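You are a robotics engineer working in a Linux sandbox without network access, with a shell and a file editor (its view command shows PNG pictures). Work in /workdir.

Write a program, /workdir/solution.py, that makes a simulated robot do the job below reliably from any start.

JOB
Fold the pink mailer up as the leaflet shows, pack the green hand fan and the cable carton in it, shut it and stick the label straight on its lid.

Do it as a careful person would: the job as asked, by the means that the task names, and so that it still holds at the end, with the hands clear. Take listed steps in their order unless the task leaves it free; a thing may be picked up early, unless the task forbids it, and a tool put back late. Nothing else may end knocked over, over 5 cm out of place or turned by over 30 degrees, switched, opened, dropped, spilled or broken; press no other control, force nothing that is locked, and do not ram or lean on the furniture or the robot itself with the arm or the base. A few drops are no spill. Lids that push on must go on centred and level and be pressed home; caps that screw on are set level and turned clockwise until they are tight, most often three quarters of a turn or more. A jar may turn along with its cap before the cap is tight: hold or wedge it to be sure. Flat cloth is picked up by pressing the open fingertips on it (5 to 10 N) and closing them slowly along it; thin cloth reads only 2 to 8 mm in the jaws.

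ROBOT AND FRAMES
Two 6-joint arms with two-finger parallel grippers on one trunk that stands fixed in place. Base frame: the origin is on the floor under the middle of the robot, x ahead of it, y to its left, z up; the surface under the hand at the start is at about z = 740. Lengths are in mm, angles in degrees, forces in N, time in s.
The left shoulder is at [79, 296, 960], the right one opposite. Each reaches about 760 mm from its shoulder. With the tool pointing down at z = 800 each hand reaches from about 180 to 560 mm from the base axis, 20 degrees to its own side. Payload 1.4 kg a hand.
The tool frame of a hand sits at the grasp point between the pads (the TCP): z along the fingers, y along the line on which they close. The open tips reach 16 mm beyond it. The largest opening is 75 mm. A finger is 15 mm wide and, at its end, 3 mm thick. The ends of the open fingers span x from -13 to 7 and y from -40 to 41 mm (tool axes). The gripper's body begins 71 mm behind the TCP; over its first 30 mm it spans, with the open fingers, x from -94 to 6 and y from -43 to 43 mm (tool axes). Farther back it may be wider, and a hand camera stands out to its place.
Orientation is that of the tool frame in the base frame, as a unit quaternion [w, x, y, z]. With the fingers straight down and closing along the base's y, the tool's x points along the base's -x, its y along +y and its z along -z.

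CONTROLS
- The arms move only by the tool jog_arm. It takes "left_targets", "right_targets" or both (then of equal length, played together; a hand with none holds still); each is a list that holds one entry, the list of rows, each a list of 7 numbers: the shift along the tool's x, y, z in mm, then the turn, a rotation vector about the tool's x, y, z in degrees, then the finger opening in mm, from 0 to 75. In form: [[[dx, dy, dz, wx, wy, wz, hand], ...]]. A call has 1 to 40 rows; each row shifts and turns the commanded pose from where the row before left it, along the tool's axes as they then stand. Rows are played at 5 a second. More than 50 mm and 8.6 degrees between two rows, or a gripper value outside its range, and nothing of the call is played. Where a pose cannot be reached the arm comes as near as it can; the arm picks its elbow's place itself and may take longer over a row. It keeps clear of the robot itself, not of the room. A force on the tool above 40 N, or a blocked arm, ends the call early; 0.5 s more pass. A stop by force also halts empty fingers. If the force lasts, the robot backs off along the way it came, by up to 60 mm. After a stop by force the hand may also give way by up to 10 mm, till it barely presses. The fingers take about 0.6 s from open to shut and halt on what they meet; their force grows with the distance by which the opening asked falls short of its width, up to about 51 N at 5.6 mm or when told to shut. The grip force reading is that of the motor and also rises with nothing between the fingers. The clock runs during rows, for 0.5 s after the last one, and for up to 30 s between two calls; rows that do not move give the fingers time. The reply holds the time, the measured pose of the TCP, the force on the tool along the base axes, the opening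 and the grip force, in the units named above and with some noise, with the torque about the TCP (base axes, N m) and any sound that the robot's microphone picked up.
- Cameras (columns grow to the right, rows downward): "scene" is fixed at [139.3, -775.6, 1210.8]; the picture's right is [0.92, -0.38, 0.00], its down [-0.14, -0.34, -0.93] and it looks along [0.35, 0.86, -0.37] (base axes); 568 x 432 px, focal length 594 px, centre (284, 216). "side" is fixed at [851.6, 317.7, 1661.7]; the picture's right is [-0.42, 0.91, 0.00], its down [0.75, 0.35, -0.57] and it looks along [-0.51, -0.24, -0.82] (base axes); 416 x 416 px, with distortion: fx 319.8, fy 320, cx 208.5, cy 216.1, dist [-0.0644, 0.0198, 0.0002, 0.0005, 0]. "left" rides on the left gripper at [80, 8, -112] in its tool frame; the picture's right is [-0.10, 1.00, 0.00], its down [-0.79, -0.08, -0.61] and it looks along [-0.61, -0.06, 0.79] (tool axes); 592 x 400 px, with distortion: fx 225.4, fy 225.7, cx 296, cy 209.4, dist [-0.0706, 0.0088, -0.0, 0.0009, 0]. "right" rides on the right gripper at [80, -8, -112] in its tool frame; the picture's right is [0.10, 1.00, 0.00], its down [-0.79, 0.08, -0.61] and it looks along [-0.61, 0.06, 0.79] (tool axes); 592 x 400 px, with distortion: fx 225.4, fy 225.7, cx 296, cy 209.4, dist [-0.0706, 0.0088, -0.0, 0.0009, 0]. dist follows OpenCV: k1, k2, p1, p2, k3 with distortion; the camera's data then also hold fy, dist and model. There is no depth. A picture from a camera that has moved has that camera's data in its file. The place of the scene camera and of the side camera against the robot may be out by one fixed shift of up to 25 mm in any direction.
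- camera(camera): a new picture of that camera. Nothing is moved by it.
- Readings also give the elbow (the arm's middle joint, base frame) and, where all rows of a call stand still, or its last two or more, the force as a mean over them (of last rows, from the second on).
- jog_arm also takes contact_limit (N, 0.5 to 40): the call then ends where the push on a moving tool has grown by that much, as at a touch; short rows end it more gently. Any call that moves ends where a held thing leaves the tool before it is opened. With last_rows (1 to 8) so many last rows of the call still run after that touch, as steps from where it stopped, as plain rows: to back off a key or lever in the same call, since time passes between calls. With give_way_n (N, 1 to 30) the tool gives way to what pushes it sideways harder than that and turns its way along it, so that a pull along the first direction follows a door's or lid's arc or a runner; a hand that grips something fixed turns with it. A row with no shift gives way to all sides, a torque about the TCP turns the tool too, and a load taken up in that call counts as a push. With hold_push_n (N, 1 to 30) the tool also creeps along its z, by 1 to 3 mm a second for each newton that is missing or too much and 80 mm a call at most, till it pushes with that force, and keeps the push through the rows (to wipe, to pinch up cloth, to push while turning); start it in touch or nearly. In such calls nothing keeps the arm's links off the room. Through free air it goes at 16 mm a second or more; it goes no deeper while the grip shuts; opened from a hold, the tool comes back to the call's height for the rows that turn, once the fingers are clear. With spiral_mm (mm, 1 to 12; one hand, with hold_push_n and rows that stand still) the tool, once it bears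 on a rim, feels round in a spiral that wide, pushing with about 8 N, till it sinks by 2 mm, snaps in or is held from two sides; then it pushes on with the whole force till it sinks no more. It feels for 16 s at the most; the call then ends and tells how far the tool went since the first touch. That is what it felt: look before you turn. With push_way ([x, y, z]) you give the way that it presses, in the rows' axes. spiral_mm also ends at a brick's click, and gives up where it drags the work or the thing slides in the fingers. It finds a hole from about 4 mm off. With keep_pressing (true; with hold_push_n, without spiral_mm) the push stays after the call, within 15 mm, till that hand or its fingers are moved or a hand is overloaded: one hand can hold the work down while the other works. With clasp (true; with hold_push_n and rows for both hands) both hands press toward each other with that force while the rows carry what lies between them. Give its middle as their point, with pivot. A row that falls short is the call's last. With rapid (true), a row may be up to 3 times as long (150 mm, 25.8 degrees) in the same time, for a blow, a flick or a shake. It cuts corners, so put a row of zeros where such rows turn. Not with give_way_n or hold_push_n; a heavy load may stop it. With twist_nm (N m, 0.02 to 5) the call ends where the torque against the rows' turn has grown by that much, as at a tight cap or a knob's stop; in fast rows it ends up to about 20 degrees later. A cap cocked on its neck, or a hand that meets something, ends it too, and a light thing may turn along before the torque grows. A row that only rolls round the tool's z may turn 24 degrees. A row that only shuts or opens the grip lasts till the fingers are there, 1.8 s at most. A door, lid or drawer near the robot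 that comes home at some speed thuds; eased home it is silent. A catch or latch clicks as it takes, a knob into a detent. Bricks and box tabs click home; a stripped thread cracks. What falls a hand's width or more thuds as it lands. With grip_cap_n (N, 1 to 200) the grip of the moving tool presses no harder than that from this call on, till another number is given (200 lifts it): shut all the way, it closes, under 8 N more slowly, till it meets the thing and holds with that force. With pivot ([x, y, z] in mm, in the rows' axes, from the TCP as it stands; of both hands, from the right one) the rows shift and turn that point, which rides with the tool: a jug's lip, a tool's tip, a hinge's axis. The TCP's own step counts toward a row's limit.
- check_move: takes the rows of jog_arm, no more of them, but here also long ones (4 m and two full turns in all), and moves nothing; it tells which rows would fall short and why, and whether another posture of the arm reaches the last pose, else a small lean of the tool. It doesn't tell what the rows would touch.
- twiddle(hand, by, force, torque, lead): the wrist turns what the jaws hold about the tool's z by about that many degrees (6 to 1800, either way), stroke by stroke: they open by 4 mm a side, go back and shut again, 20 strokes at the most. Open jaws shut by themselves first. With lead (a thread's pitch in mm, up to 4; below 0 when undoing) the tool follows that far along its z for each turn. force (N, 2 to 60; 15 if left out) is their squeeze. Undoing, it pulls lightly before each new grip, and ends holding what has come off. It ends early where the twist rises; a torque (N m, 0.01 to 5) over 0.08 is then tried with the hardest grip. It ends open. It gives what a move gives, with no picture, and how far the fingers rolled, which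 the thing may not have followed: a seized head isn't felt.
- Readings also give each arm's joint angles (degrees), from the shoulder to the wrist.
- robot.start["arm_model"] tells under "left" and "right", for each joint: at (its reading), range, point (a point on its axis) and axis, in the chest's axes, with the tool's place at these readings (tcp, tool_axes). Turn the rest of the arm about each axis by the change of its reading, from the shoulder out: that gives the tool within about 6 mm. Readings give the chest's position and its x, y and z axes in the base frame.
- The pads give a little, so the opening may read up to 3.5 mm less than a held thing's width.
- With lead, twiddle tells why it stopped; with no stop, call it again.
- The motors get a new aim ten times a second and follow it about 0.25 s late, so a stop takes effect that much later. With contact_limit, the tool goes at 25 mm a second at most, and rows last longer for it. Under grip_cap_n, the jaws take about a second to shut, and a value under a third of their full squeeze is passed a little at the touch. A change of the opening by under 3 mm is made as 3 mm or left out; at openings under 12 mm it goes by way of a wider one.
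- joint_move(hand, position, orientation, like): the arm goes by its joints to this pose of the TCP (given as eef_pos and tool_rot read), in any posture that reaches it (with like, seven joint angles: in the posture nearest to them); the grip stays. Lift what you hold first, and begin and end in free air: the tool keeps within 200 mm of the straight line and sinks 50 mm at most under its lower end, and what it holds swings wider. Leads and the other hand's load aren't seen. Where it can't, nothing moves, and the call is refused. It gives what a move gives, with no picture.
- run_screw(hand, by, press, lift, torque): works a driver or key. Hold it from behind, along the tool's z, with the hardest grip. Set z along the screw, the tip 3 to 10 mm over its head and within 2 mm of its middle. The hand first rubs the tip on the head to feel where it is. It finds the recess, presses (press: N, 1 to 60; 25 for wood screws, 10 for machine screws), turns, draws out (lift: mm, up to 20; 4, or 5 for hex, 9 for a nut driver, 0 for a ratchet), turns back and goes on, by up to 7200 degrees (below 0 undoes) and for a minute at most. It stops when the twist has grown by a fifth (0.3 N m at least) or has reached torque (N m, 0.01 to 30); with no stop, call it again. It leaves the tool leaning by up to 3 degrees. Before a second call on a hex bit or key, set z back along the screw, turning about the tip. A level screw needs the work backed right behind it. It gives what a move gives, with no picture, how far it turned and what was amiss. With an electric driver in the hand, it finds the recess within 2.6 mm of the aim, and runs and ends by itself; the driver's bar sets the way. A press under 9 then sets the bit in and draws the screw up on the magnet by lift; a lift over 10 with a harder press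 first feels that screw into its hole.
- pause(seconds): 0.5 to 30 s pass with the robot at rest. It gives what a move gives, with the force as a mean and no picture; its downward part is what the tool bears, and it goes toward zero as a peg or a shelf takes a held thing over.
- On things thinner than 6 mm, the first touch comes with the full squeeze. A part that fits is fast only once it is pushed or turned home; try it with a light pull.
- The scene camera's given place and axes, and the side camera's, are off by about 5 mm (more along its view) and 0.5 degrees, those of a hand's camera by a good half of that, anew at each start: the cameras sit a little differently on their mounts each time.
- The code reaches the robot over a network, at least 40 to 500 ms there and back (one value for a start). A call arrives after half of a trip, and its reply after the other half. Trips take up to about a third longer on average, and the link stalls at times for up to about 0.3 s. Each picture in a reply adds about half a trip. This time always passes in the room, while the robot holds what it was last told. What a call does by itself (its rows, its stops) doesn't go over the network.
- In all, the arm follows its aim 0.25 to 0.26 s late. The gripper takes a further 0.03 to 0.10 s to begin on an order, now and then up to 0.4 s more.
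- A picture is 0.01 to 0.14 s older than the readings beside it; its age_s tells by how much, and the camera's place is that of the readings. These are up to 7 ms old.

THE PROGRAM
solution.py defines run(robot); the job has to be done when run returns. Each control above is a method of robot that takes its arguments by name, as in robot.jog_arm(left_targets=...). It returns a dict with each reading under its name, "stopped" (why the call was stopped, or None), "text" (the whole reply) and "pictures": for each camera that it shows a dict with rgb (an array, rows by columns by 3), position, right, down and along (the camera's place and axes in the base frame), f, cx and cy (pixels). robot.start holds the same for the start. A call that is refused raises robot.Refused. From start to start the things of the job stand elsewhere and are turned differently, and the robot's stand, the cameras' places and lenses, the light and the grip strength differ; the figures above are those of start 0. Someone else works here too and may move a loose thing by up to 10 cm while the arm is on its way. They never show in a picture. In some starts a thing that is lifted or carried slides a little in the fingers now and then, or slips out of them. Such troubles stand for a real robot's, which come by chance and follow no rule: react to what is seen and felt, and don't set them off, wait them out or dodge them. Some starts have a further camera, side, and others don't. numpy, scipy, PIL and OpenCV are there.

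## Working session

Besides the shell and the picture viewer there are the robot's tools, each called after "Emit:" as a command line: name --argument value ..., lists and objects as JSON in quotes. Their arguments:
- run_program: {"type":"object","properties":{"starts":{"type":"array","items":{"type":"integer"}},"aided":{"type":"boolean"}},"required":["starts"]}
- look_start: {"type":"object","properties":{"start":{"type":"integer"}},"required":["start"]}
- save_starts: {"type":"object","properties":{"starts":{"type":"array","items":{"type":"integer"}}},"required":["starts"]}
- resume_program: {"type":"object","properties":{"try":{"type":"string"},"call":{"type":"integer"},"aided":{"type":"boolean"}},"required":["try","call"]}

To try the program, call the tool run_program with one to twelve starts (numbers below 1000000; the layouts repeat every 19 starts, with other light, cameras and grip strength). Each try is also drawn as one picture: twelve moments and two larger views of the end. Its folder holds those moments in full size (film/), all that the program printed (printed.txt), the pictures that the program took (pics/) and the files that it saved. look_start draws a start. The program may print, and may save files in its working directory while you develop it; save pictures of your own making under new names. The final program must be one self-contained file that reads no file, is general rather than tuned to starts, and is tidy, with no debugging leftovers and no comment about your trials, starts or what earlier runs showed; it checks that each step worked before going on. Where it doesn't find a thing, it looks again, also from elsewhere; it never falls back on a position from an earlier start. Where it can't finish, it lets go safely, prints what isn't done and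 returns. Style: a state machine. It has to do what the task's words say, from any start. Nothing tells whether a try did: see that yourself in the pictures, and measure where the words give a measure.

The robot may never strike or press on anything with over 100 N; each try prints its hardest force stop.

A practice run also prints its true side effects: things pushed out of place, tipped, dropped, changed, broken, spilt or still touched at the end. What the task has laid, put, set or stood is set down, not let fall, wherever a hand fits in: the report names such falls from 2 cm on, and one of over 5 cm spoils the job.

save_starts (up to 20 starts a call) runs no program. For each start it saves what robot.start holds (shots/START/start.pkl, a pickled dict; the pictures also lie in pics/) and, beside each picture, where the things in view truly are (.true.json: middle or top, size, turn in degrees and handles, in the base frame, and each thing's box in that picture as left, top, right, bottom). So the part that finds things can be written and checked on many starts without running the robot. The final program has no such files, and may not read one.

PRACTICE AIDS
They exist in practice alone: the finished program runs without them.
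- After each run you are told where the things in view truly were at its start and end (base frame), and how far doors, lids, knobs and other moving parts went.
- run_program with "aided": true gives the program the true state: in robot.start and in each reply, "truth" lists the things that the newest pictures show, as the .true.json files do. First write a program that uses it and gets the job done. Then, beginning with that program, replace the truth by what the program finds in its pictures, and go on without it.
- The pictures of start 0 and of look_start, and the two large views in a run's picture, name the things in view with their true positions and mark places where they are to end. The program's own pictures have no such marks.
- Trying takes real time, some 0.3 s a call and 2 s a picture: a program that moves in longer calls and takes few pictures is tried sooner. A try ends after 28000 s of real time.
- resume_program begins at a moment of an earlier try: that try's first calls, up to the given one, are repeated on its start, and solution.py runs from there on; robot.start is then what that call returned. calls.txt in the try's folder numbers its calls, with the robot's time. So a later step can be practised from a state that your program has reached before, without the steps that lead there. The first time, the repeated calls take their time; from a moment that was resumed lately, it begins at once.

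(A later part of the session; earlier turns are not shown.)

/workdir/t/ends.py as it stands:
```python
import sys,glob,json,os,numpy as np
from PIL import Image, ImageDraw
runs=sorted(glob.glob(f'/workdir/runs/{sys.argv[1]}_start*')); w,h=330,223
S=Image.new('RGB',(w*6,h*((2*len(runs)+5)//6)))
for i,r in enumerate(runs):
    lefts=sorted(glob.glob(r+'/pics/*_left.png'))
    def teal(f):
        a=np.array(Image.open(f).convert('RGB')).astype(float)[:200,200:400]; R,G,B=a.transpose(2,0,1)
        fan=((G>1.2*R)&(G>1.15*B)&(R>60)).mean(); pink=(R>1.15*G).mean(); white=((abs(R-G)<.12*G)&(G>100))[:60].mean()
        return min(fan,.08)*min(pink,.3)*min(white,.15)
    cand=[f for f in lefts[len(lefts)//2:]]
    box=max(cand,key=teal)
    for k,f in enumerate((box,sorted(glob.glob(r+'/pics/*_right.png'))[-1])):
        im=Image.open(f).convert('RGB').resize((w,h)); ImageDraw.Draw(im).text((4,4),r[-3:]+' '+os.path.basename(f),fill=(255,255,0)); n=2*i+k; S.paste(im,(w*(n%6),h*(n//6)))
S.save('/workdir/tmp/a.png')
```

Emit:
run_program --starts '[229,232,235,236,241,242,244]'

```text
start 229: the program ran to its end; ended at 994 s after 650 calls; force stops 1, the hardest at 40 N; side effects: none; picture: runs/117_start229/film.png
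truly, at the start (base frame, mm): pink mailer middle [367.0, -78.0, 741.0], turned -92.0 degrees; green hand fan middle [505.0, 377.0, 761.0], turned -164.0 degrees; pink mailer inside top [371.0, -78.0, 743.0], turned -92.0 degrees; cable carton middle [360.0, 300.0, 749.0], turned 2.0 degrees; label middle [452.0, -356.0, 815.0], turned -101.0 degrees; pink mailer left inner wall middle [376.0, 154.0, 741.0], turned to 0.0 degrees (shut 90.0, open 0.0); pink mailer left wall top middle [374.0, 114.0, 741.0], turned to 0.0 degrees (shut 90.0, open 0.0); pink mailer left outer wall middle [372.0, 73.0, 741.0], turned to 0.0 degrees (shut 90.0, open 0.0); pink mailer front wall middle [268.0, -74.0, 741.0], turned to 0.0 degrees (shut 90.0, open 0.0); pink mailer right front ear middle [264.0, -212.0, 741.0], turned to -0.0 degrees (shut 90.0, open 0.0); pink mailer left front ear middle [274.0, 63.0, 741.0], turned to -0.0 degrees (shut 90.0, open 0.0); pink mailer right outer wall middle [361.0, -229.0, 741.0], turned to -0.0 degrees (shut 90.0, open 0.0); pink mailer right wall top middle [359.0, -270.0, 741.0], turned to 0.0 degrees (shut 90.0, open 0.0); pink mailer left back ear middle [470.0, 56.0, 741.0], turned to 0.0 degrees (shut 90.0, open 0.0); pink mailer right back ear middle [459.0, -219.0, 741.0], turned to 0.0 degrees (shut 90.0, open 0.0); pink mailer back wall middle [466.0, -82.0, 741.0], turned to -0.0 degrees (shut 90.0, open 0.0)
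truly, at the end (base frame, mm): label middle [384.0, 125.0, 816.0], turned -91.0 degrees; pink mailer left wall top middle [384.0, 234.0, 816.0], turned to 90.5 degrees (shut 90.0, open 0.0); pink mailer right wall top middle [381.0, 14.0, 817.0], turned to 89.9 degrees (shut 90.0, open 0.0); pink mailer left outer wall middle [384.0, 237.0, 779.0], turned to 89.6 degrees (shut 90.0, open 0.0); pink mailer right outer wall middle [381.0, 10.0, 779.0], turned to 89.6 degrees (shut 90.0, open 0.0); pink mailer left inner wall middle [384.0, 230.0, 779.0], turned to 88.9 degrees (shut 90.0, open 0.0); pink mailer right inner wall middle [381.0, 17.0, 780.0], turned to 89.5 degrees (shut 90.0, open 0.0); pink mailer right lid wing middle [382.0, 23.0, 786.0], turned to 93.1 degrees (shut 90.0, open 0.0); pink mailer lid middle [383.0, 124.0, 814.0], turned to 91.2 degrees (shut 90.0, open 0.0); pink mailer tuck flap middle [323.0, 125.0, 778.0], turned to 88.5 degrees (shut 90.0, open 0.0); pink mailer front wall middle [320.0, 125.0, 779.0], turned to 89.3 degrees (shut 90.0, open 0.0); pink mailer back wall middle [443.0, 123.0, 779.0], turned to 91.0 degrees (shut 90.0, open 0.0); label feeder middle [484.0, -362.0, 777.0], turned -101.0 degrees
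truly, parts that move: pink mailer left inner wall turns from 90 (shut) to 0 (open) degrees: 0 at the start, 0 to 109.5 on the way, 88.9 at the end; pink mailer left wall top turns from 90 (shut) to 0 (open) degrees: 0 at the start, 0 to 99.5 on the way, 90.5 at the end; pink mailer left outer wall turns from 90 (shut) to 0 (open) degrees: 0 at the start, -0.1 to 90.3 on the way, 89.6 at the end; pink mailer front wall turns from 90 (shut) to 0 (open) degrees: 0 at the start, 0 to 146.6 on the way, 89.3 at the end; pink mailer right front ear turns from 90 (shut) to 0 (open) degrees: -0 at the start, -23.7 to 152.3 on the way, 90 at the end; pink mailer left front ear turns from 90 (shut) to 0 (open) degrees: -0 at the start, -23.7 to 157.9 on the way, 89.5 at the end; pink mailer right outer wall turns from 90 (shut) to 0 (open) degrees: -0 at the start, -0.1 to 90.3 on the way, 89.6 at the end; pink mailer right wall top turns from 90 (shut) to 0 (open) degrees: 0 at the start, 0 to 91.1 on the way, 89.9 at the end
lift_wing: the move was stopped: stopped in row 6 (left hand): the force on the tool passed its limit at 40 N (the readings are from after the stop); the commanded pose is now the measured one
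The mailer is folded, packed, shut and labelled.

start 232: the program ran to its end; ended at 945 s after 618 calls; force stops 0; side effects: none; picture: runs/117_start232/film.png
truly, at the start (base frame, mm): pink mailer middle [395.0, -92.0, 741.0], turned -120.0 degrees; green hand fan middle [449.0, 422.0, 761.0], turned -127.0 degrees; pink mailer inside top [399.0, -94.0, 743.0], turned -120.0 degrees; cable carton middle [436.0, 246.0, 749.0], turned -107.0 degrees; label middle [497.0, -419.0, 815.0], turned -99.0 degrees; pink mailer right front ear middle [242.0, -162.0, 741.0], turned to -0.0 degrees (shut 90.0, open 0.0); pink mailer right outer wall middle [320.0, -222.0, 741.0], turned to -0.0 degrees (shut 90.0, open 0.0); pink mailer front wall middle [310.0, -42.0, 741.0], turned to 0.0 degrees (shut 90.0, open 0.0); pink mailer right wall top middle [300.0, -258.0, 741.0], turned to 0.0 degrees (shut 90.0, open 0.0); pink mailer left front ear middle [379.0, 76.0, 741.0], turned to -0.0 degrees (shut 90.0, open 0.0); pink mailer right inner wall middle [280.0, -293.0, 741.0], turned to 0.0 degrees (shut 90.0, open 0.0); pink mailer right back ear middle [412.0, -260.0, 741.0], turned to 0.0 degrees (shut 90.0, open 0.0); pink mailer back wall middle [481.0, -141.0, 741.0], turned to -0.0 degrees (shut 90.0, open 0.0); pink mailer left outer wall middle [471.0, 39.0, 741.0], turned to 0.0 degrees (shut 90.0, open 0.0); pink mailer left wall top middle [491.0, 75.0, 741.0], turned to 0.0 degrees (shut 90.0, open 0.0); pink mailer left inner wall middle [511.0, 110.0, 741.0], turned to 0.0 degrees (shut 90.0, open 0.0)
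truly, at the end (base frame, mm): label middle [367.0, 39.0, 817.0], turned -89.0 degrees; pink mailer left wall top middle [365.0, 148.0, 817.0], turned to 90.1 degrees (shut 90.0, open 0.0); pink mailer right wall top middle [368.0, -72.0, 817.0], turned to 89.2 degrees (shut 90.0, open 0.0); pink mailer left outer wall middle [365.0, 152.0, 779.0], turned to 89.6 degrees (shut 90.0, open 0.0); pink mailer right outer wall middle [368.0, -75.0, 779.0], turned to 89.6 degrees (shut 90.0, open 0.0); pink mailer left lid wing middle [366.0, 140.0, 787.0], turned to 91.0 degrees (shut 90.0, open 0.0); pink mailer left inner wall middle [365.0, 145.0, 780.0], turned to 89.4 degrees (shut 90.0, open 0.0); pink mailer right lid wing middle [369.0, -62.0, 787.0], turned to 92.7 degrees (shut 90.0, open 0.0); pink mailer right inner wall middle [368.0, -68.0, 780.0], turned to 90.2 degrees (shut 90.0, open 0.0); pink mailer lid middle [367.0, 38.0, 815.0], turned to 90.2 degrees (shut 90.0, open 0.0); pink mailer tuck flap middle [308.0, 38.0, 780.0], turned to 89.5 degrees (shut 90.0, open 0.0); pink mailer back wall middle [428.0, 39.0, 779.0], turned to 91.0 degrees (shut 90.0, open 0.0); pink mailer front wall middle [305.0, 37.0, 779.0], turned to 89.3 degrees (shut 90.0, open 0.0); label feeder middle [529.0, -424.0, 777.0], turned -99.0 degrees
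truly, parts that move: pink mailer right front ear turns from 90 (shut) to 0 (open) degrees: -0 at the start, -23.3 to 151 on the way, 90 at the end; pink mailer right outer wall turns from 90 (shut) to 0 (open) degrees: -0 at the start, -0.1 to 90.3 on the way, 89.6 at the end; pink mailer front wall turns from 90 (shut) to 0 (open) degrees: 0 at the start, 0 to 146.6 on the way, 89.3 at the end; pink mailer right wall top turns from 90 (shut) to 0 (open) degrees: 0 at the start, 0 to 90.9 on the way, 89.2 at the end; pink mailer left front ear turns from 90 (shut) to 0 (open) degrees: -0 at the start, -23.3 to 157.5 on the way, 89.5 at the end; pink mailer right inner wall turns from 90 (shut) to 0 (open) degrees: 0 at the start, 0 to 111.5 on the way, 90.2 at the end; pink mailer right back ear turns from 90 (shut) to 0 (open) degrees: 0 at the start, -36.1 to 156.4 on the way, 90 at the end; pink mailer back wall turns from 90 (shut) to 0 (open) degrees: -0 at the start, -1.2 to 150.5 on the way, 91 at the end
The mailer is folded, packed, shut and labelled.

start 235: the program ran to its end; ended at 994 s after 634 calls; force stops 0; side effects: none; picture: runs/117_start235/film.png
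truly, at the start (base frame, mm): pink mailer middle [357.0, -175.0, 741.0], turned -103.0 degrees; green hand fan middle [465.0, 271.0, 761.0], turned 48.0 degrees; pink mailer inside top [361.0, -176.0, 743.0], turned -103.0 degrees; cable carton middle [546.0, 35.0, 749.0], turned 129.0 degrees; label middle [486.0, -446.0, 815.0], turned -113.0 degrees; pink mailer front wall middle [261.0, -152.0, 741.0], turned to 0.0 degrees (shut 90.0, open 0.0); pink mailer right front ear middle [230.0, -286.0, 741.0], turned to -0.0 degrees (shut 90.0, open 0.0); pink mailer right outer wall middle [322.0, -321.0, 741.0], turned to -0.0 degrees (shut 90.0, open 0.0); pink mailer left front ear middle [294.0, -18.0, 741.0], turned to -0.0 degrees (shut 90.0, open 0.0); pink mailer back wall middle [454.0, -198.0, 741.0], turned to -0.0 degrees (shut 90.0, open 0.0); pink mailer right wall top middle [312.0, -361.0, 741.0], turned to 0.0 degrees (shut 90.0, open 0.0); pink mailer left outer wall middle [392.0, -28.0, 741.0], turned to 0.0 degrees (shut 90.0, open 0.0); pink mailer right back ear middle [420.0, -331.0, 741.0], turned to 0.0 degrees (shut 90.0, open 0.0); pink mailer right inner wall middle [303.0, -400.0, 741.0], turned to 0.0 degrees (shut 90.0, open 0.0); pink mailer left wall top middle [402.0, 12.0, 741.0], turned to 0.0 degrees (shut 90.0, open 0.0); pink mailer left back ear middle [484.0, -63.0, 741.0], turned to 0.0 degrees (shut 90.0, open 0.0)
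truly, at the end (base frame, mm): label middle [397.0, 24.0, 817.0], turned -93.0 degrees; pink mailer left wall top middle [401.0, 134.0, 816.0], turned to 90.4 degrees (shut 90.0, open 0.0); pink mailer right wall top middle [390.0, -86.0, 817.0], turned to 88.8 degrees (shut 90.0, open 0.0); pink mailer left outer wall middle [401.0, 137.0, 779.0], turned to 89.6 degrees (shut 90.0, open 0.0); pink mailer left inner wall middle [401.0, 130.0, 780.0], turned to 89.1 degrees (shut 90.0, open 0.0); pink mailer right outer wall middle [390.0, -89.0, 779.0], turned to 89.6 degrees (shut 90.0, open 0.0); pink mailer right lid wing middle [391.0, -76.0, 787.0], turned to 93.4 degrees (shut 90.0, open 0.0); pink mailer right inner wall middle [390.0, -82.0, 780.0], turned to 90.7 degrees (shut 90.0, open 0.0); pink mailer lid middle [396.0, 24.0, 815.0], turned to 90.3 degrees (shut 90.0, open 0.0); pink mailer back wall middle [456.0, 21.0, 779.0], turned to 91.0 degrees (shut 90.0, open 0.0); pink mailer tuck flap middle [337.0, 27.0, 780.0], turned to 89.4 degrees (shut 90.0, open 0.0); pink mailer front wall middle [334.0, 27.0, 779.0], turned to 89.3 degrees (shut 90.0, open 0.0); label feeder middle [516.0, -459.0, 777.0], turned -113.0 degrees; mailer leaflet middle [835.0, -178.0, 873.0], turned -92.0 degrees
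truly, parts that move: pink mailer front wall turns from 90 (shut) to 0 (open) degrees: 0 at the start, 0 to 146.1 on the way, 89.3 at the end; pink mailer right front ear turns from 90 (shut) to 0 (open) degrees: -0 at the start, -22.1 to 150.5 on the way, 89.9 at the end; pink mailer right outer wall turns from 90 (shut) to 0 (open) degrees: -0 at the start, -0.1 to 90.3 on the way, 89.6 at the end; pink mailer left front ear turns from 90 (shut) to 0 (open) degrees: -0 at the start, -22.1 to 158.8 on the way, 89.5 at the end; pink mailer back wall turns from 90 (shut) to 0 (open) degrees: -0 at the start, -1.2 to 150.3 on the way, 91 at the end; pink mailer right wall top turns from 90 (shut) to 0 (open) degrees: 0 at the start, 0 to 90.5 on the way, 88.8 at the end; pink mailer left outer wall turns from 90 (shut) to 0 (open) degrees: 0 at the start, -0.1 to 90.3 on the way, 89.6 at the end; pink mailer right back ear turns from 90 (shut) to 0 (open) degrees: 0 at the start, -35.5 to 157.2 on the way, 89.9 at the end
pack: the carton has moved
The mailer is folded, packed, shut and labelled.

start 236: the program ran to its end; ended at 864 s after 602 calls; force stops 0; side effects: none; picture: runs/117_start236/film.png
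truly, at the start (base frame, mm): pink mailer middle [316.0, 0.0, 741.0], turned -79.0 degrees; green hand fan middle [347.0, 365.0, 761.0], turned -149.0 degrees; pink mailer inside top [320.0, 1.0, 743.0], turned -79.0 degrees; cable carton middle [561.0, 283.0, 749.0], turned -143.0 degrees; label middle [605.0, -279.0, 815.0], turned -115.0 degrees; pink mailer left back ear middle [385.0, 154.0, 741.0], turned to 0.0 degrees (shut 90.0, open 0.0); pink mailer front wall middle [219.0, -19.0, 741.0], turned to 0.0 degrees (shut 90.0, open 0.0); pink mailer left outer wall middle [287.0, 148.0, 741.0], turned to 0.0 degrees (shut 90.0, open 0.0); pink mailer left wall top middle [279.0, 188.0, 741.0], turned to 0.0 degrees (shut 90.0, open 0.0); pink mailer left inner wall middle [271.0, 228.0, 741.0], turned to 0.0 degrees (shut 90.0, open 0.0); pink mailer right front ear middle [247.0, -154.0, 741.0], turned to -0.0 degrees (shut 90.0, open 0.0); pink mailer right outer wall middle [346.0, -148.0, 741.0], turned to -0.0 degrees (shut 90.0, open 0.0); pink mailer left lid wing middle [484.0, 166.0, 741.0], turned to 0.0 degrees (shut 90.0, open 0.0); pink mailer back wall middle [414.0, 19.0, 741.0], turned to -0.0 degrees (shut 90.0, open 0.0); pink mailer right wall top middle [354.0, -188.0, 741.0], turned to 0.0 degrees (shut 90.0, open 0.0); pink mailer left front ear middle [194.0, 116.0, 741.0], turned to -0.0 degrees (shut 90.0, open 0.0)
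truly, at the end (base frame, mm): label middle [376.0, 51.0, 817.0], turned -91.0 degrees; pink mailer left wall top middle [376.0, 159.0, 817.0], turned to 90.3 degrees (shut 90.0, open 0.0); pink mailer right wall top middle [372.0, -61.0, 817.0], turned to 89.9 degrees (shut 90.0, open 0.0); pink mailer left outer wall middle [376.0, 162.0, 779.0], turned to 89.6 degrees (shut 90.0, open 0.0); pink mailer right outer wall middle [372.0, -65.0, 779.0], turned to 89.6 degrees (shut 90.0, open 0.0); pink mailer left inner wall middle [376.0, 155.0, 780.0], turned to 89.1 degrees (shut 90.0, open 0.0); pink mailer right lid wing middle [373.0, -53.0, 787.0], turned to 90.5 degrees (shut 90.0, open 0.0); pink mailer right inner wall middle [372.0, -57.0, 780.0], turned to 89.5 degrees (shut 90.0, open 0.0); pink mailer lid middle [375.0, 49.0, 815.0], turned to 90.2 degrees (shut 90.0, open 0.0); pink mailer back wall middle [435.0, 48.0, 779.0], turned to 91.0 degrees (shut 90.0, open 0.0); pink mailer tuck flap middle [315.0, 50.0, 780.0], turned to 89.5 degrees (shut 90.0, open 0.0); pink mailer front wall middle [312.0, 50.0, 779.0], turned to 89.3 degrees (shut 90.0, open 0.0); label feeder middle [634.0, -293.0, 777.0], turned -115.0 degrees
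truly, parts that move: pink mailer left back ear turns from 90 (shut) to 0 (open) degrees: 0 at the start, -36.1 to 156.1 on the way, 89.5 at the end; pink mailer front wall turns from 90 (shut) to 0 (open) degrees: 0 at the start, 0 to 147.4 on the way, 89.3 at the end; pink mailer left outer wall turns from 90 (shut) to 0 (open) degrees: 0 at the start, -0.1 to 90.3 on the way, 89.6 at the end; pink mailer left wall top turns from 90 (shut) to 0 (open) degrees: 0 at the start, 0 to 99.4 on the way, 90.3 at the end; pink mailer left inner wall turns from 90 (shut) to 0 (open) degrees: 0 at the start, 0 to 107.7 on the way, 89.1 at the end; pink mailer right front ear turns from 90 (shut) to 0 (open) degrees: -0 at the start, -25.6 to 150.4 on the way, 89.8 at the end; pink mailer right outer wall turns from 90 (shut) to 0 (open) degrees: -0 at the start, -0.1 to 90.3 on the way, 89.6 at the end; pink mailer left lid wing turns from 90 (shut) to 0 (open) degrees: 0 at the start, -3 to 172 on the way, 91.9 at the end
The mailer is folded, packed, shut and labelled.

start 241: the program ran to its end; ended at 957 s after 686 calls; force stops 0; side effects: none; picture: runs/117_start241/film.png
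truly, at the start (base frame, mm): pink mailer middle [306.0, -161.0, 741.0], turned -113.0 degrees; green hand fan middle [311.0, 274.0, 761.0], turned -21.0 degrees; pink mailer inside top [310.0, -162.0, 743.0], turned -113.0 degrees; cable carton middle [471.0, 235.0, 749.0], turned 108.0 degrees; label middle [493.0, -437.0, 815.0], turned -105.0 degrees; pink mailer back wall middle [398.0, -199.0, 741.0], turned to -0.0 degrees (shut 90.0, open 0.0); pink mailer left inner wall middle [396.0, 53.0, 741.0], turned to 0.0 degrees (shut 90.0, open 0.0); pink mailer left wall top middle [381.0, 16.0, 741.0], turned to 0.0 degrees (shut 90.0, open 0.0); pink mailer right back ear middle [343.0, -326.0, 741.0], turned to 0.0 degrees (shut 90.0, open 0.0); pink mailer left front ear middle [270.0, 4.0, 741.0], turned to -0.0 degrees (shut 90.0, open 0.0); pink mailer right outer wall middle [248.0, -300.0, 741.0], turned to -0.0 degrees (shut 90.0, open 0.0); pink mailer left outer wall middle [365.0, -22.0, 741.0], turned to 0.0 degrees (shut 90.0, open 0.0); pink mailer front wall middle [215.0, -123.0, 741.0], turned to 0.0 degrees (shut 90.0, open 0.0); pink mailer right wall top middle [232.0, -338.0, 741.0], turned to 0.0 degrees (shut 90.0, open 0.0); pink mailer right front ear middle [163.0, -250.0, 741.0], turned to -0.0 degrees (shut 90.0, open 0.0); pink mailer lid middle [488.0, -237.0, 741.0], turned to -0.0 degrees (shut 90.0, open 0.0)
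truly, at the end (base frame, mm): label middle [386.0, 14.0, 816.0], turned -91.0 degrees; pink mailer left wall top middle [386.0, 125.0, 816.0], turned to 90.9 degrees (shut 90.0, open 0.0); pink mailer right wall top middle [381.0, -96.0, 817.0], turned to 88.7 degrees (shut 90.0, open 0.0); pink mailer left outer wall middle [387.0, 128.0, 779.0], turned to 89.6 degrees (shut 90.0, open 0.0); pink mailer left inner wall middle [386.0, 121.0, 779.0], turned to 88.5 degrees (shut 90.0, open 0.0); pink mailer right outer wall middle [381.0, -99.0, 779.0], turned to 89.6 degrees (shut 90.0, open 0.0); pink mailer right lid wing middle [382.0, -87.0, 786.0], turned to 91.2 degrees (shut 90.0, open 0.0); pink mailer right inner wall middle [381.0, -92.0, 780.0], turned to 90.7 degrees (shut 90.0, open 0.0); pink mailer lid middle [384.0, 14.0, 814.0], turned to 91.2 degrees (shut 90.0, open 0.0); pink mailer back wall middle [444.0, 13.0, 779.0], turned to 91.0 degrees (shut 90.0, open 0.0); pink mailer tuck flap middle [325.0, 16.0, 778.0], turned to 88.5 degrees (shut 90.0, open 0.0); pink mailer front wall middle [322.0, 16.0, 779.0], turned to 89.3 degrees (shut 90.0, open 0.0); label feeder middle [525.0, -445.0, 777.0], turned -105.0 degrees; mailer leaflet middle [791.0, -152.0, 873.0], turned -98.0 degrees
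truly, parts that move: pink mailer back wall turns from 90 (shut) to 0 (open) degrees: -0 at the start, -1.3 to 150.4 on the way, 91 at the end; pink mailer left inner wall turns from 90 (shut) to 0 (open) degrees: 0 at the start, 0 to 107.8 on the way, 88.5 at the end; pink mailer left wall top turns from 90 (shut) to 0 (open) degrees: 0 at the start, 0 to 99.5 on the way, 90.9 at the end; pink mailer right back ear turns from 90 (shut) to 0 (open) degrees: 0 at the start, -35.9 to 153.3 on the way, 90 at the end; pink mailer left front ear turns from 90 (shut) to 0 (open) degrees: -0 at the start, -24.1 to 152.7 on the way, 89.5 at the end; pink mailer right outer wall turns from 90 (shut) to 0 (open) degrees: -0 at the start, -0.1 to 90.3 on the way, 89.6 at the end; pink mailer left outer wall turns from 90 (shut) to 0 (open) degrees: 0 at the start, -0.1 to 90.3 on the way, 89.6 at the end; pink mailer front wall turns from 90 (shut) to 0 (open) degrees: 0 at the start, 0 to 146.9 on the way, 89.3 at the end
clear_table: the fingers have missed the carton
clear_table: the carton has moved
The mailer is folded, packed, shut and labelled.

start 242: the program ran to its end; ended at 852 s after 596 calls; force stops 0; side effects: none; picture: runs/117_start242/film.png
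truly, at the start (base frame, mm): pink mailer middle [351.0, 18.0, 741.0], turned -56.0 degrees; green hand fan middle [257.0, 363.0, 761.0], turned 169.0 degrees; pink mailer inside top [355.0, 20.0, 743.0], turned -56.0 degrees; cable carton middle [427.0, 356.0, 749.0], turned 126.0 degrees; label middle [546.0, -324.0, 815.0], turned -67.0 degrees; pink mailer front wall middle [269.0, -36.0, 742.0], turned to -0.0 degrees (shut 90.0, open 0.0); pink mailer right front ear middle [346.0, -151.0, 742.0], turned to -0.0 degrees (shut 90.0, open 0.0); pink mailer left back ear middle [357.0, 187.0, 741.0], turned to 0.0 degrees (shut 90.0, open 0.0); pink mailer left inner wall middle [223.0, 212.0, 741.0], turned to 0.0 degrees (shut 90.0, open 0.0); pink mailer left wall top middle [245.0, 178.0, 742.0], turned to -0.0 degrees (shut 90.0, open 0.0); pink mailer left lid wing middle [443.0, 235.0, 741.0], turned to 0.0 degrees (shut 90.0, open 0.0); pink mailer left front ear middle [194.0, 79.0, 742.0], turned to -0.0 degrees (shut 90.0, open 0.0); pink mailer left outer wall middle [268.0, 144.0, 742.0], turned to 0.0 degrees (shut 90.0, open 0.0); pink mailer right outer wall middle [435.0, -108.0, 741.0], turned to 0.0 degrees (shut 90.0, open 0.0); pink mailer right wall top middle [458.0, -142.0, 741.0], turned to 0.0 degrees (shut 90.0, open 0.0); pink mailer back wall middle [434.0, 73.0, 741.0], turned to 0.0 degrees (shut 90.0, open 0.0)
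truly, at the end (base frame, mm): label middle [376.0, 37.0, 817.0], turned -91.0 degrees; pink mailer left wall top middle [378.0, 146.0, 816.0], turned to 90.7 degrees (shut 90.0, open 0.0); pink mailer right wall top middle [374.0, -74.0, 817.0], turned to 89.7 degrees (shut 90.0, open 0.0); pink mailer left outer wall middle [378.0, 149.0, 779.0], turned to 89.6 degrees (shut 90.0, open 0.0); pink mailer left inner wall middle [378.0, 142.0, 779.0], turned to 88.8 degrees (shut 90.0, open 0.0); pink mailer right outer wall middle [374.0, -78.0, 779.0], turned to 89.6 degrees (shut 90.0, open 0.0); pink mailer right lid wing middle [376.0, -65.0, 787.0], turned to 93.0 degrees (shut 90.0, open 0.0); pink mailer right inner wall middle [375.0, -70.0, 780.0], turned to 89.7 degrees (shut 90.0, open 0.0); pink mailer lid middle [377.0, 36.0, 815.0], turned to 90.5 degrees (shut 90.0, open 0.0); pink mailer tuck flap middle [317.0, 37.0, 779.0], turned to 89.2 degrees (shut 90.0, open 0.0); pink mailer front wall middle [314.0, 37.0, 779.0], turned to 89.3 degrees (shut 90.0, open 0.0); pink mailer back wall middle [437.0, 35.0, 779.0], turned to 91.0 degrees (shut 90.0, open 0.0); label feeder middle [576.0, -311.0, 777.0], turned -67.0 degrees; mailer leaflet middle [804.0, -82.0, 873.0], turned -85.0 degrees
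truly, parts that move: pink mailer front wall turns from 90 (shut) to 0 (open) degrees: -0 at the start, -0 to 146.9 on the way, 89.3 at the end; pink mailer right front ear turns from 90 (shut) to 0 (open) degrees: -0 at the start, -24.2 to 152.3 on the way, 90 at the end; pink mailer left back ear turns from 90 (shut) to 0 (open) degrees: 0 at the start, -33.7 to 154.6 on the way, 89.6 at the end; pink mailer left inner wall turns from 90 (shut) to 0 (open) degrees: 0 at the start, 0 to 109.6 on the way, 88.8 at the end; pink mailer left wall top turns from 90 (shut) to 0 (open) degrees: -0 at the start, -0 to 99.5 on the way, 90.7 at the end; pink mailer left lid wing turns from 90 (shut) to 0 (open) degrees: 0 at the start, -3 to 172 on the way, 92 at the end; pink mailer left front ear turns from 90 (shut) to 0 (open) degrees: -0 at the start, -24.2 to 153.4 on the way, 89.5 at the end; pink mailer left outer wall turns from 90 (shut) to 0 (open) degrees: 0 at the start, -0.1 to 90.3 on the way, 89.6 at the end
The mailer is folded, packed, shut and labelled.

start 244: the program ran to its end; ended at 869 s after 604 calls; force stops 0; side effects: none; picture: runs/117_start244/film.png
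truly, at the start (base frame, mm): pink mailer middle [319.0, -138.0, 741.0], turned -101.0 degrees; green hand fan middle [451.0, 196.0, 761.0], turned -20.0 degrees; pink mailer inside top [323.0, -139.0, 743.0], turned -101.0 degrees; cable carton middle [315.0, 374.0, 749.0], turned -121.0 degrees; label middle [441.0, -435.0, 815.0], turned -107.0 degrees; pink mailer left front ear middle [249.0, 15.0, 741.0], turned to -0.0 degrees (shut 90.0, open 0.0); pink mailer right back ear middle [389.0, -292.0, 741.0], turned to 0.0 degrees (shut 90.0, open 0.0); pink mailer left wall top middle [355.0, 50.0, 741.0], turned to -0.0 degrees (shut 90.0, open 0.0); pink mailer right outer wall middle [291.0, -286.0, 741.0], turned to -0.0 degrees (shut 90.0, open 0.0); pink mailer left outer wall middle [347.0, 10.0, 741.0], turned to -0.0 degrees (shut 90.0, open 0.0); pink mailer left inner wall middle [362.0, 90.0, 741.0], turned to 0.0 degrees (shut 90.0, open 0.0); pink mailer back wall middle [416.0, -157.0, 741.0], turned to -0.0 degrees (shut 90.0, open 0.0); pink mailer right wall top middle [283.0, -327.0, 741.0], turned to 0.0 degrees (shut 90.0, open 0.0); pink mailer right lid wing middle [487.0, -303.0, 741.0], turned to 0.0 degrees (shut 90.0, open 0.0); pink mailer right inner wall middle [275.0, -366.0, 741.0], turned to 0.0 degrees (shut 90.0, open 0.0); pink mailer lid middle [512.0, -175.0, 741.0], turned to -0.0 degrees (shut 90.0, open 0.0)
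truly, at the end (base frame, mm): label middle [379.0, 44.0, 817.0], turned -92.0 degrees; pink mailer left wall top middle [382.0, 152.0, 816.0], turned to 90.6 degrees (shut 90.0, open 0.0); pink mailer right wall top middle [376.0, -69.0, 817.0], turned to 89.6 degrees (shut 90.0, open 0.0); pink mailer left outer wall middle [382.0, 155.0, 779.0], turned to 89.6 degrees (shut 90.0, open 0.0); pink mailer right outer wall middle [376.0, -72.0, 779.0], turned to 89.6 degrees (shut 90.0, open 0.0); pink mailer left inner wall middle [382.0, 148.0, 779.0], turned to 88.8 degrees (shut 90.0, open 0.0); pink mailer right lid wing middle [377.0, -59.0, 787.0], turned to 92.5 degrees (shut 90.0, open 0.0); pink mailer right inner wall middle [376.0, -65.0, 780.0], turned to 89.8 degrees (shut 90.0, open 0.0); pink mailer lid middle [379.0, 42.0, 815.0], turned to 90.4 degrees (shut 90.0, open 0.0); pink mailer tuck flap middle [320.0, 43.0, 780.0], turned to 89.3 degrees (shut 90.0, open 0.0); pink mailer front wall middle [317.0, 43.0, 779.0], turned to 89.3 degrees (shut 90.0, open 0.0); pink mailer back wall middle [440.0, 40.0, 779.0], turned to 91.0 degrees (shut 90.0, open 0.0); label feeder middle [473.0, -444.0, 777.0], turned -107.0 degrees; mailer leaflet middle [789.0, -113.0, 873.0], turned -79.0 degrees
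truly, parts that move: pink mailer left front ear turns from 90 (shut) to 0 (open) degrees: -0 at the start, -20.1 to 156.8 on the way, 89.5 at the end; pink mailer right back ear turns from 90 (shut) to 0 (open) degrees: 0 at the start, -41.7 to 152.4 on the way, 90 at the end; pink mailer left wall top turns from 90 (shut) to 0 (open) degrees: -0 at the start, -0 to 99.3 on the way, 90.6 at the end; pink mailer right outer wall turns from 90 (shut) to 0 (open) degrees: -0 at the start, -0.1 to 90.3 on the way, 89.6 at the end; pink mailer left outer wall turns from 90 (shut) to 0 (open) degrees: -0 at the start, -0.1 to 90.3 on the way, 89.6 at the end; pink mailer left inner wall turns from 90 (shut) to 0 (open) degrees: 0 at the start, 0 to 103.3 on the way, 88.8 at the end; pink mailer back wall turns from 90 (shut) to 0 (open) degrees: -0 at the start, -1.3 to 152 on the way, 91 at the end; pink mailer right wall top turns from 90 (shut) to 0 (open) degrees: 0 at the start, 0 to 91.2 on the way, 89.6 at the end
The mailer is folded, packed, shut and labelled.
```

```bash
cd /workdir; cmp solution.py tmp/final_116.py && echo same; python3 t/ends.py 117; cp tmp/a.png tmp/b.png; ls runs/117_start241/pics | grep png | awk -F_ '$1>38 && $1<125' | tr '\n' ' '; echo;  ls runs/117_start229/pics | grep png | awk -F_ '$1>70 && $1<135' | tr '\n' ' '; echo; awk '$1>70 && $1<125' runs/117_start229/calls.txt | tr '\n' ';'
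```

```text
same
039_side.png 043_left.png 052_left.png 058_left.png 061_left.png 079_scene.png 080_side.png 081_right.png 082_left.png 086_left.png 087_scene.png 088_side.png 089_right.png 090_left.png 105_scene.png 106_side.png 107_right.png 108_left.png 111_left.png 119_left.png 
076_left.png 080_left.png 084_right.png 102_scene.png 103_side.png 104_right.png 105_left.png 109_left.png 112_right.png 123_scene.png 124_side.png 125_right.png 126_left.png 129_left.png 133_right.png 
71 92.7 s check_move;72 94.6 s jog_arm;73 94.8 s check_move;74 97.4 s jog_arm;75 97.6 s check_move;76 100.1 s jog_arm;77 100.4 s check_move;78 103.5 s jog_arm;79 103.8 s check_move;80 106.9 s jog_arm;81 107.1 s check_move;82 108.5 s jog_arm;83 108.7 s check_move;84 110.1 s jog_arm;85 110.3 s camera;86 110.7 s camera;87 111.1 s camera;88 111.5 s camera;89 113.2 s check_move;90 116.3 s jog_arm;91 116.6 s camera;92 117.0 s check_move;93 120.2 s jog_arm;94 120.4 s camera;95 120.9 s check_move;96 123.4 s jog_arm;97 123.7 s check_move;98 127.0 s jog_arm;99 127.2 s check_move;100 128.4 s jog_arm;101 128.6 s check_move;102 130.1 s jog_arm;103 130.3 s camera;104 130.7 s camera;105 131.1 s camera;106 131.4 s camera;107 133.1 s check_move;108 136.6 s jog_arm;109 136.8 s camera;110 137.3 s check_move;111 139.2 s jog_arm;112 139.6 s camera;113 140.1 s check_move;114 142.6 s jog_arm;115 142.8 s check_move;116 146.2 s jog_arm;117 146.4 s check_move;118 148.3 s jog_arm;119 148.6 s check_move;120 150.5 s jog_arm;121 150.7 s camera;122 151.1 s camera;123 151.5 s camera;124 151.8 s camera;
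```

View /workdir/tmp/b.png

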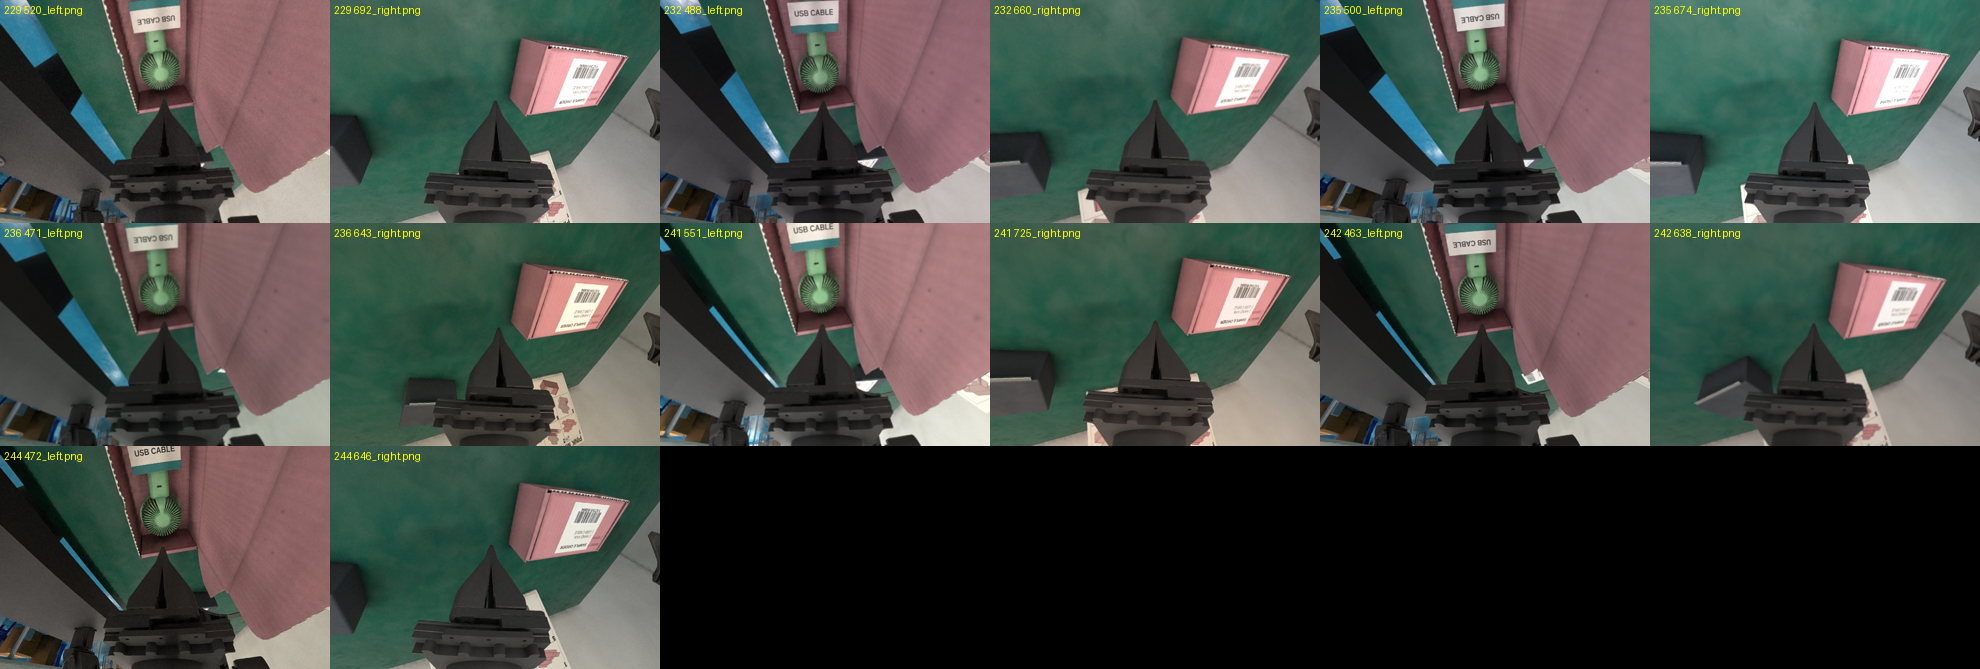

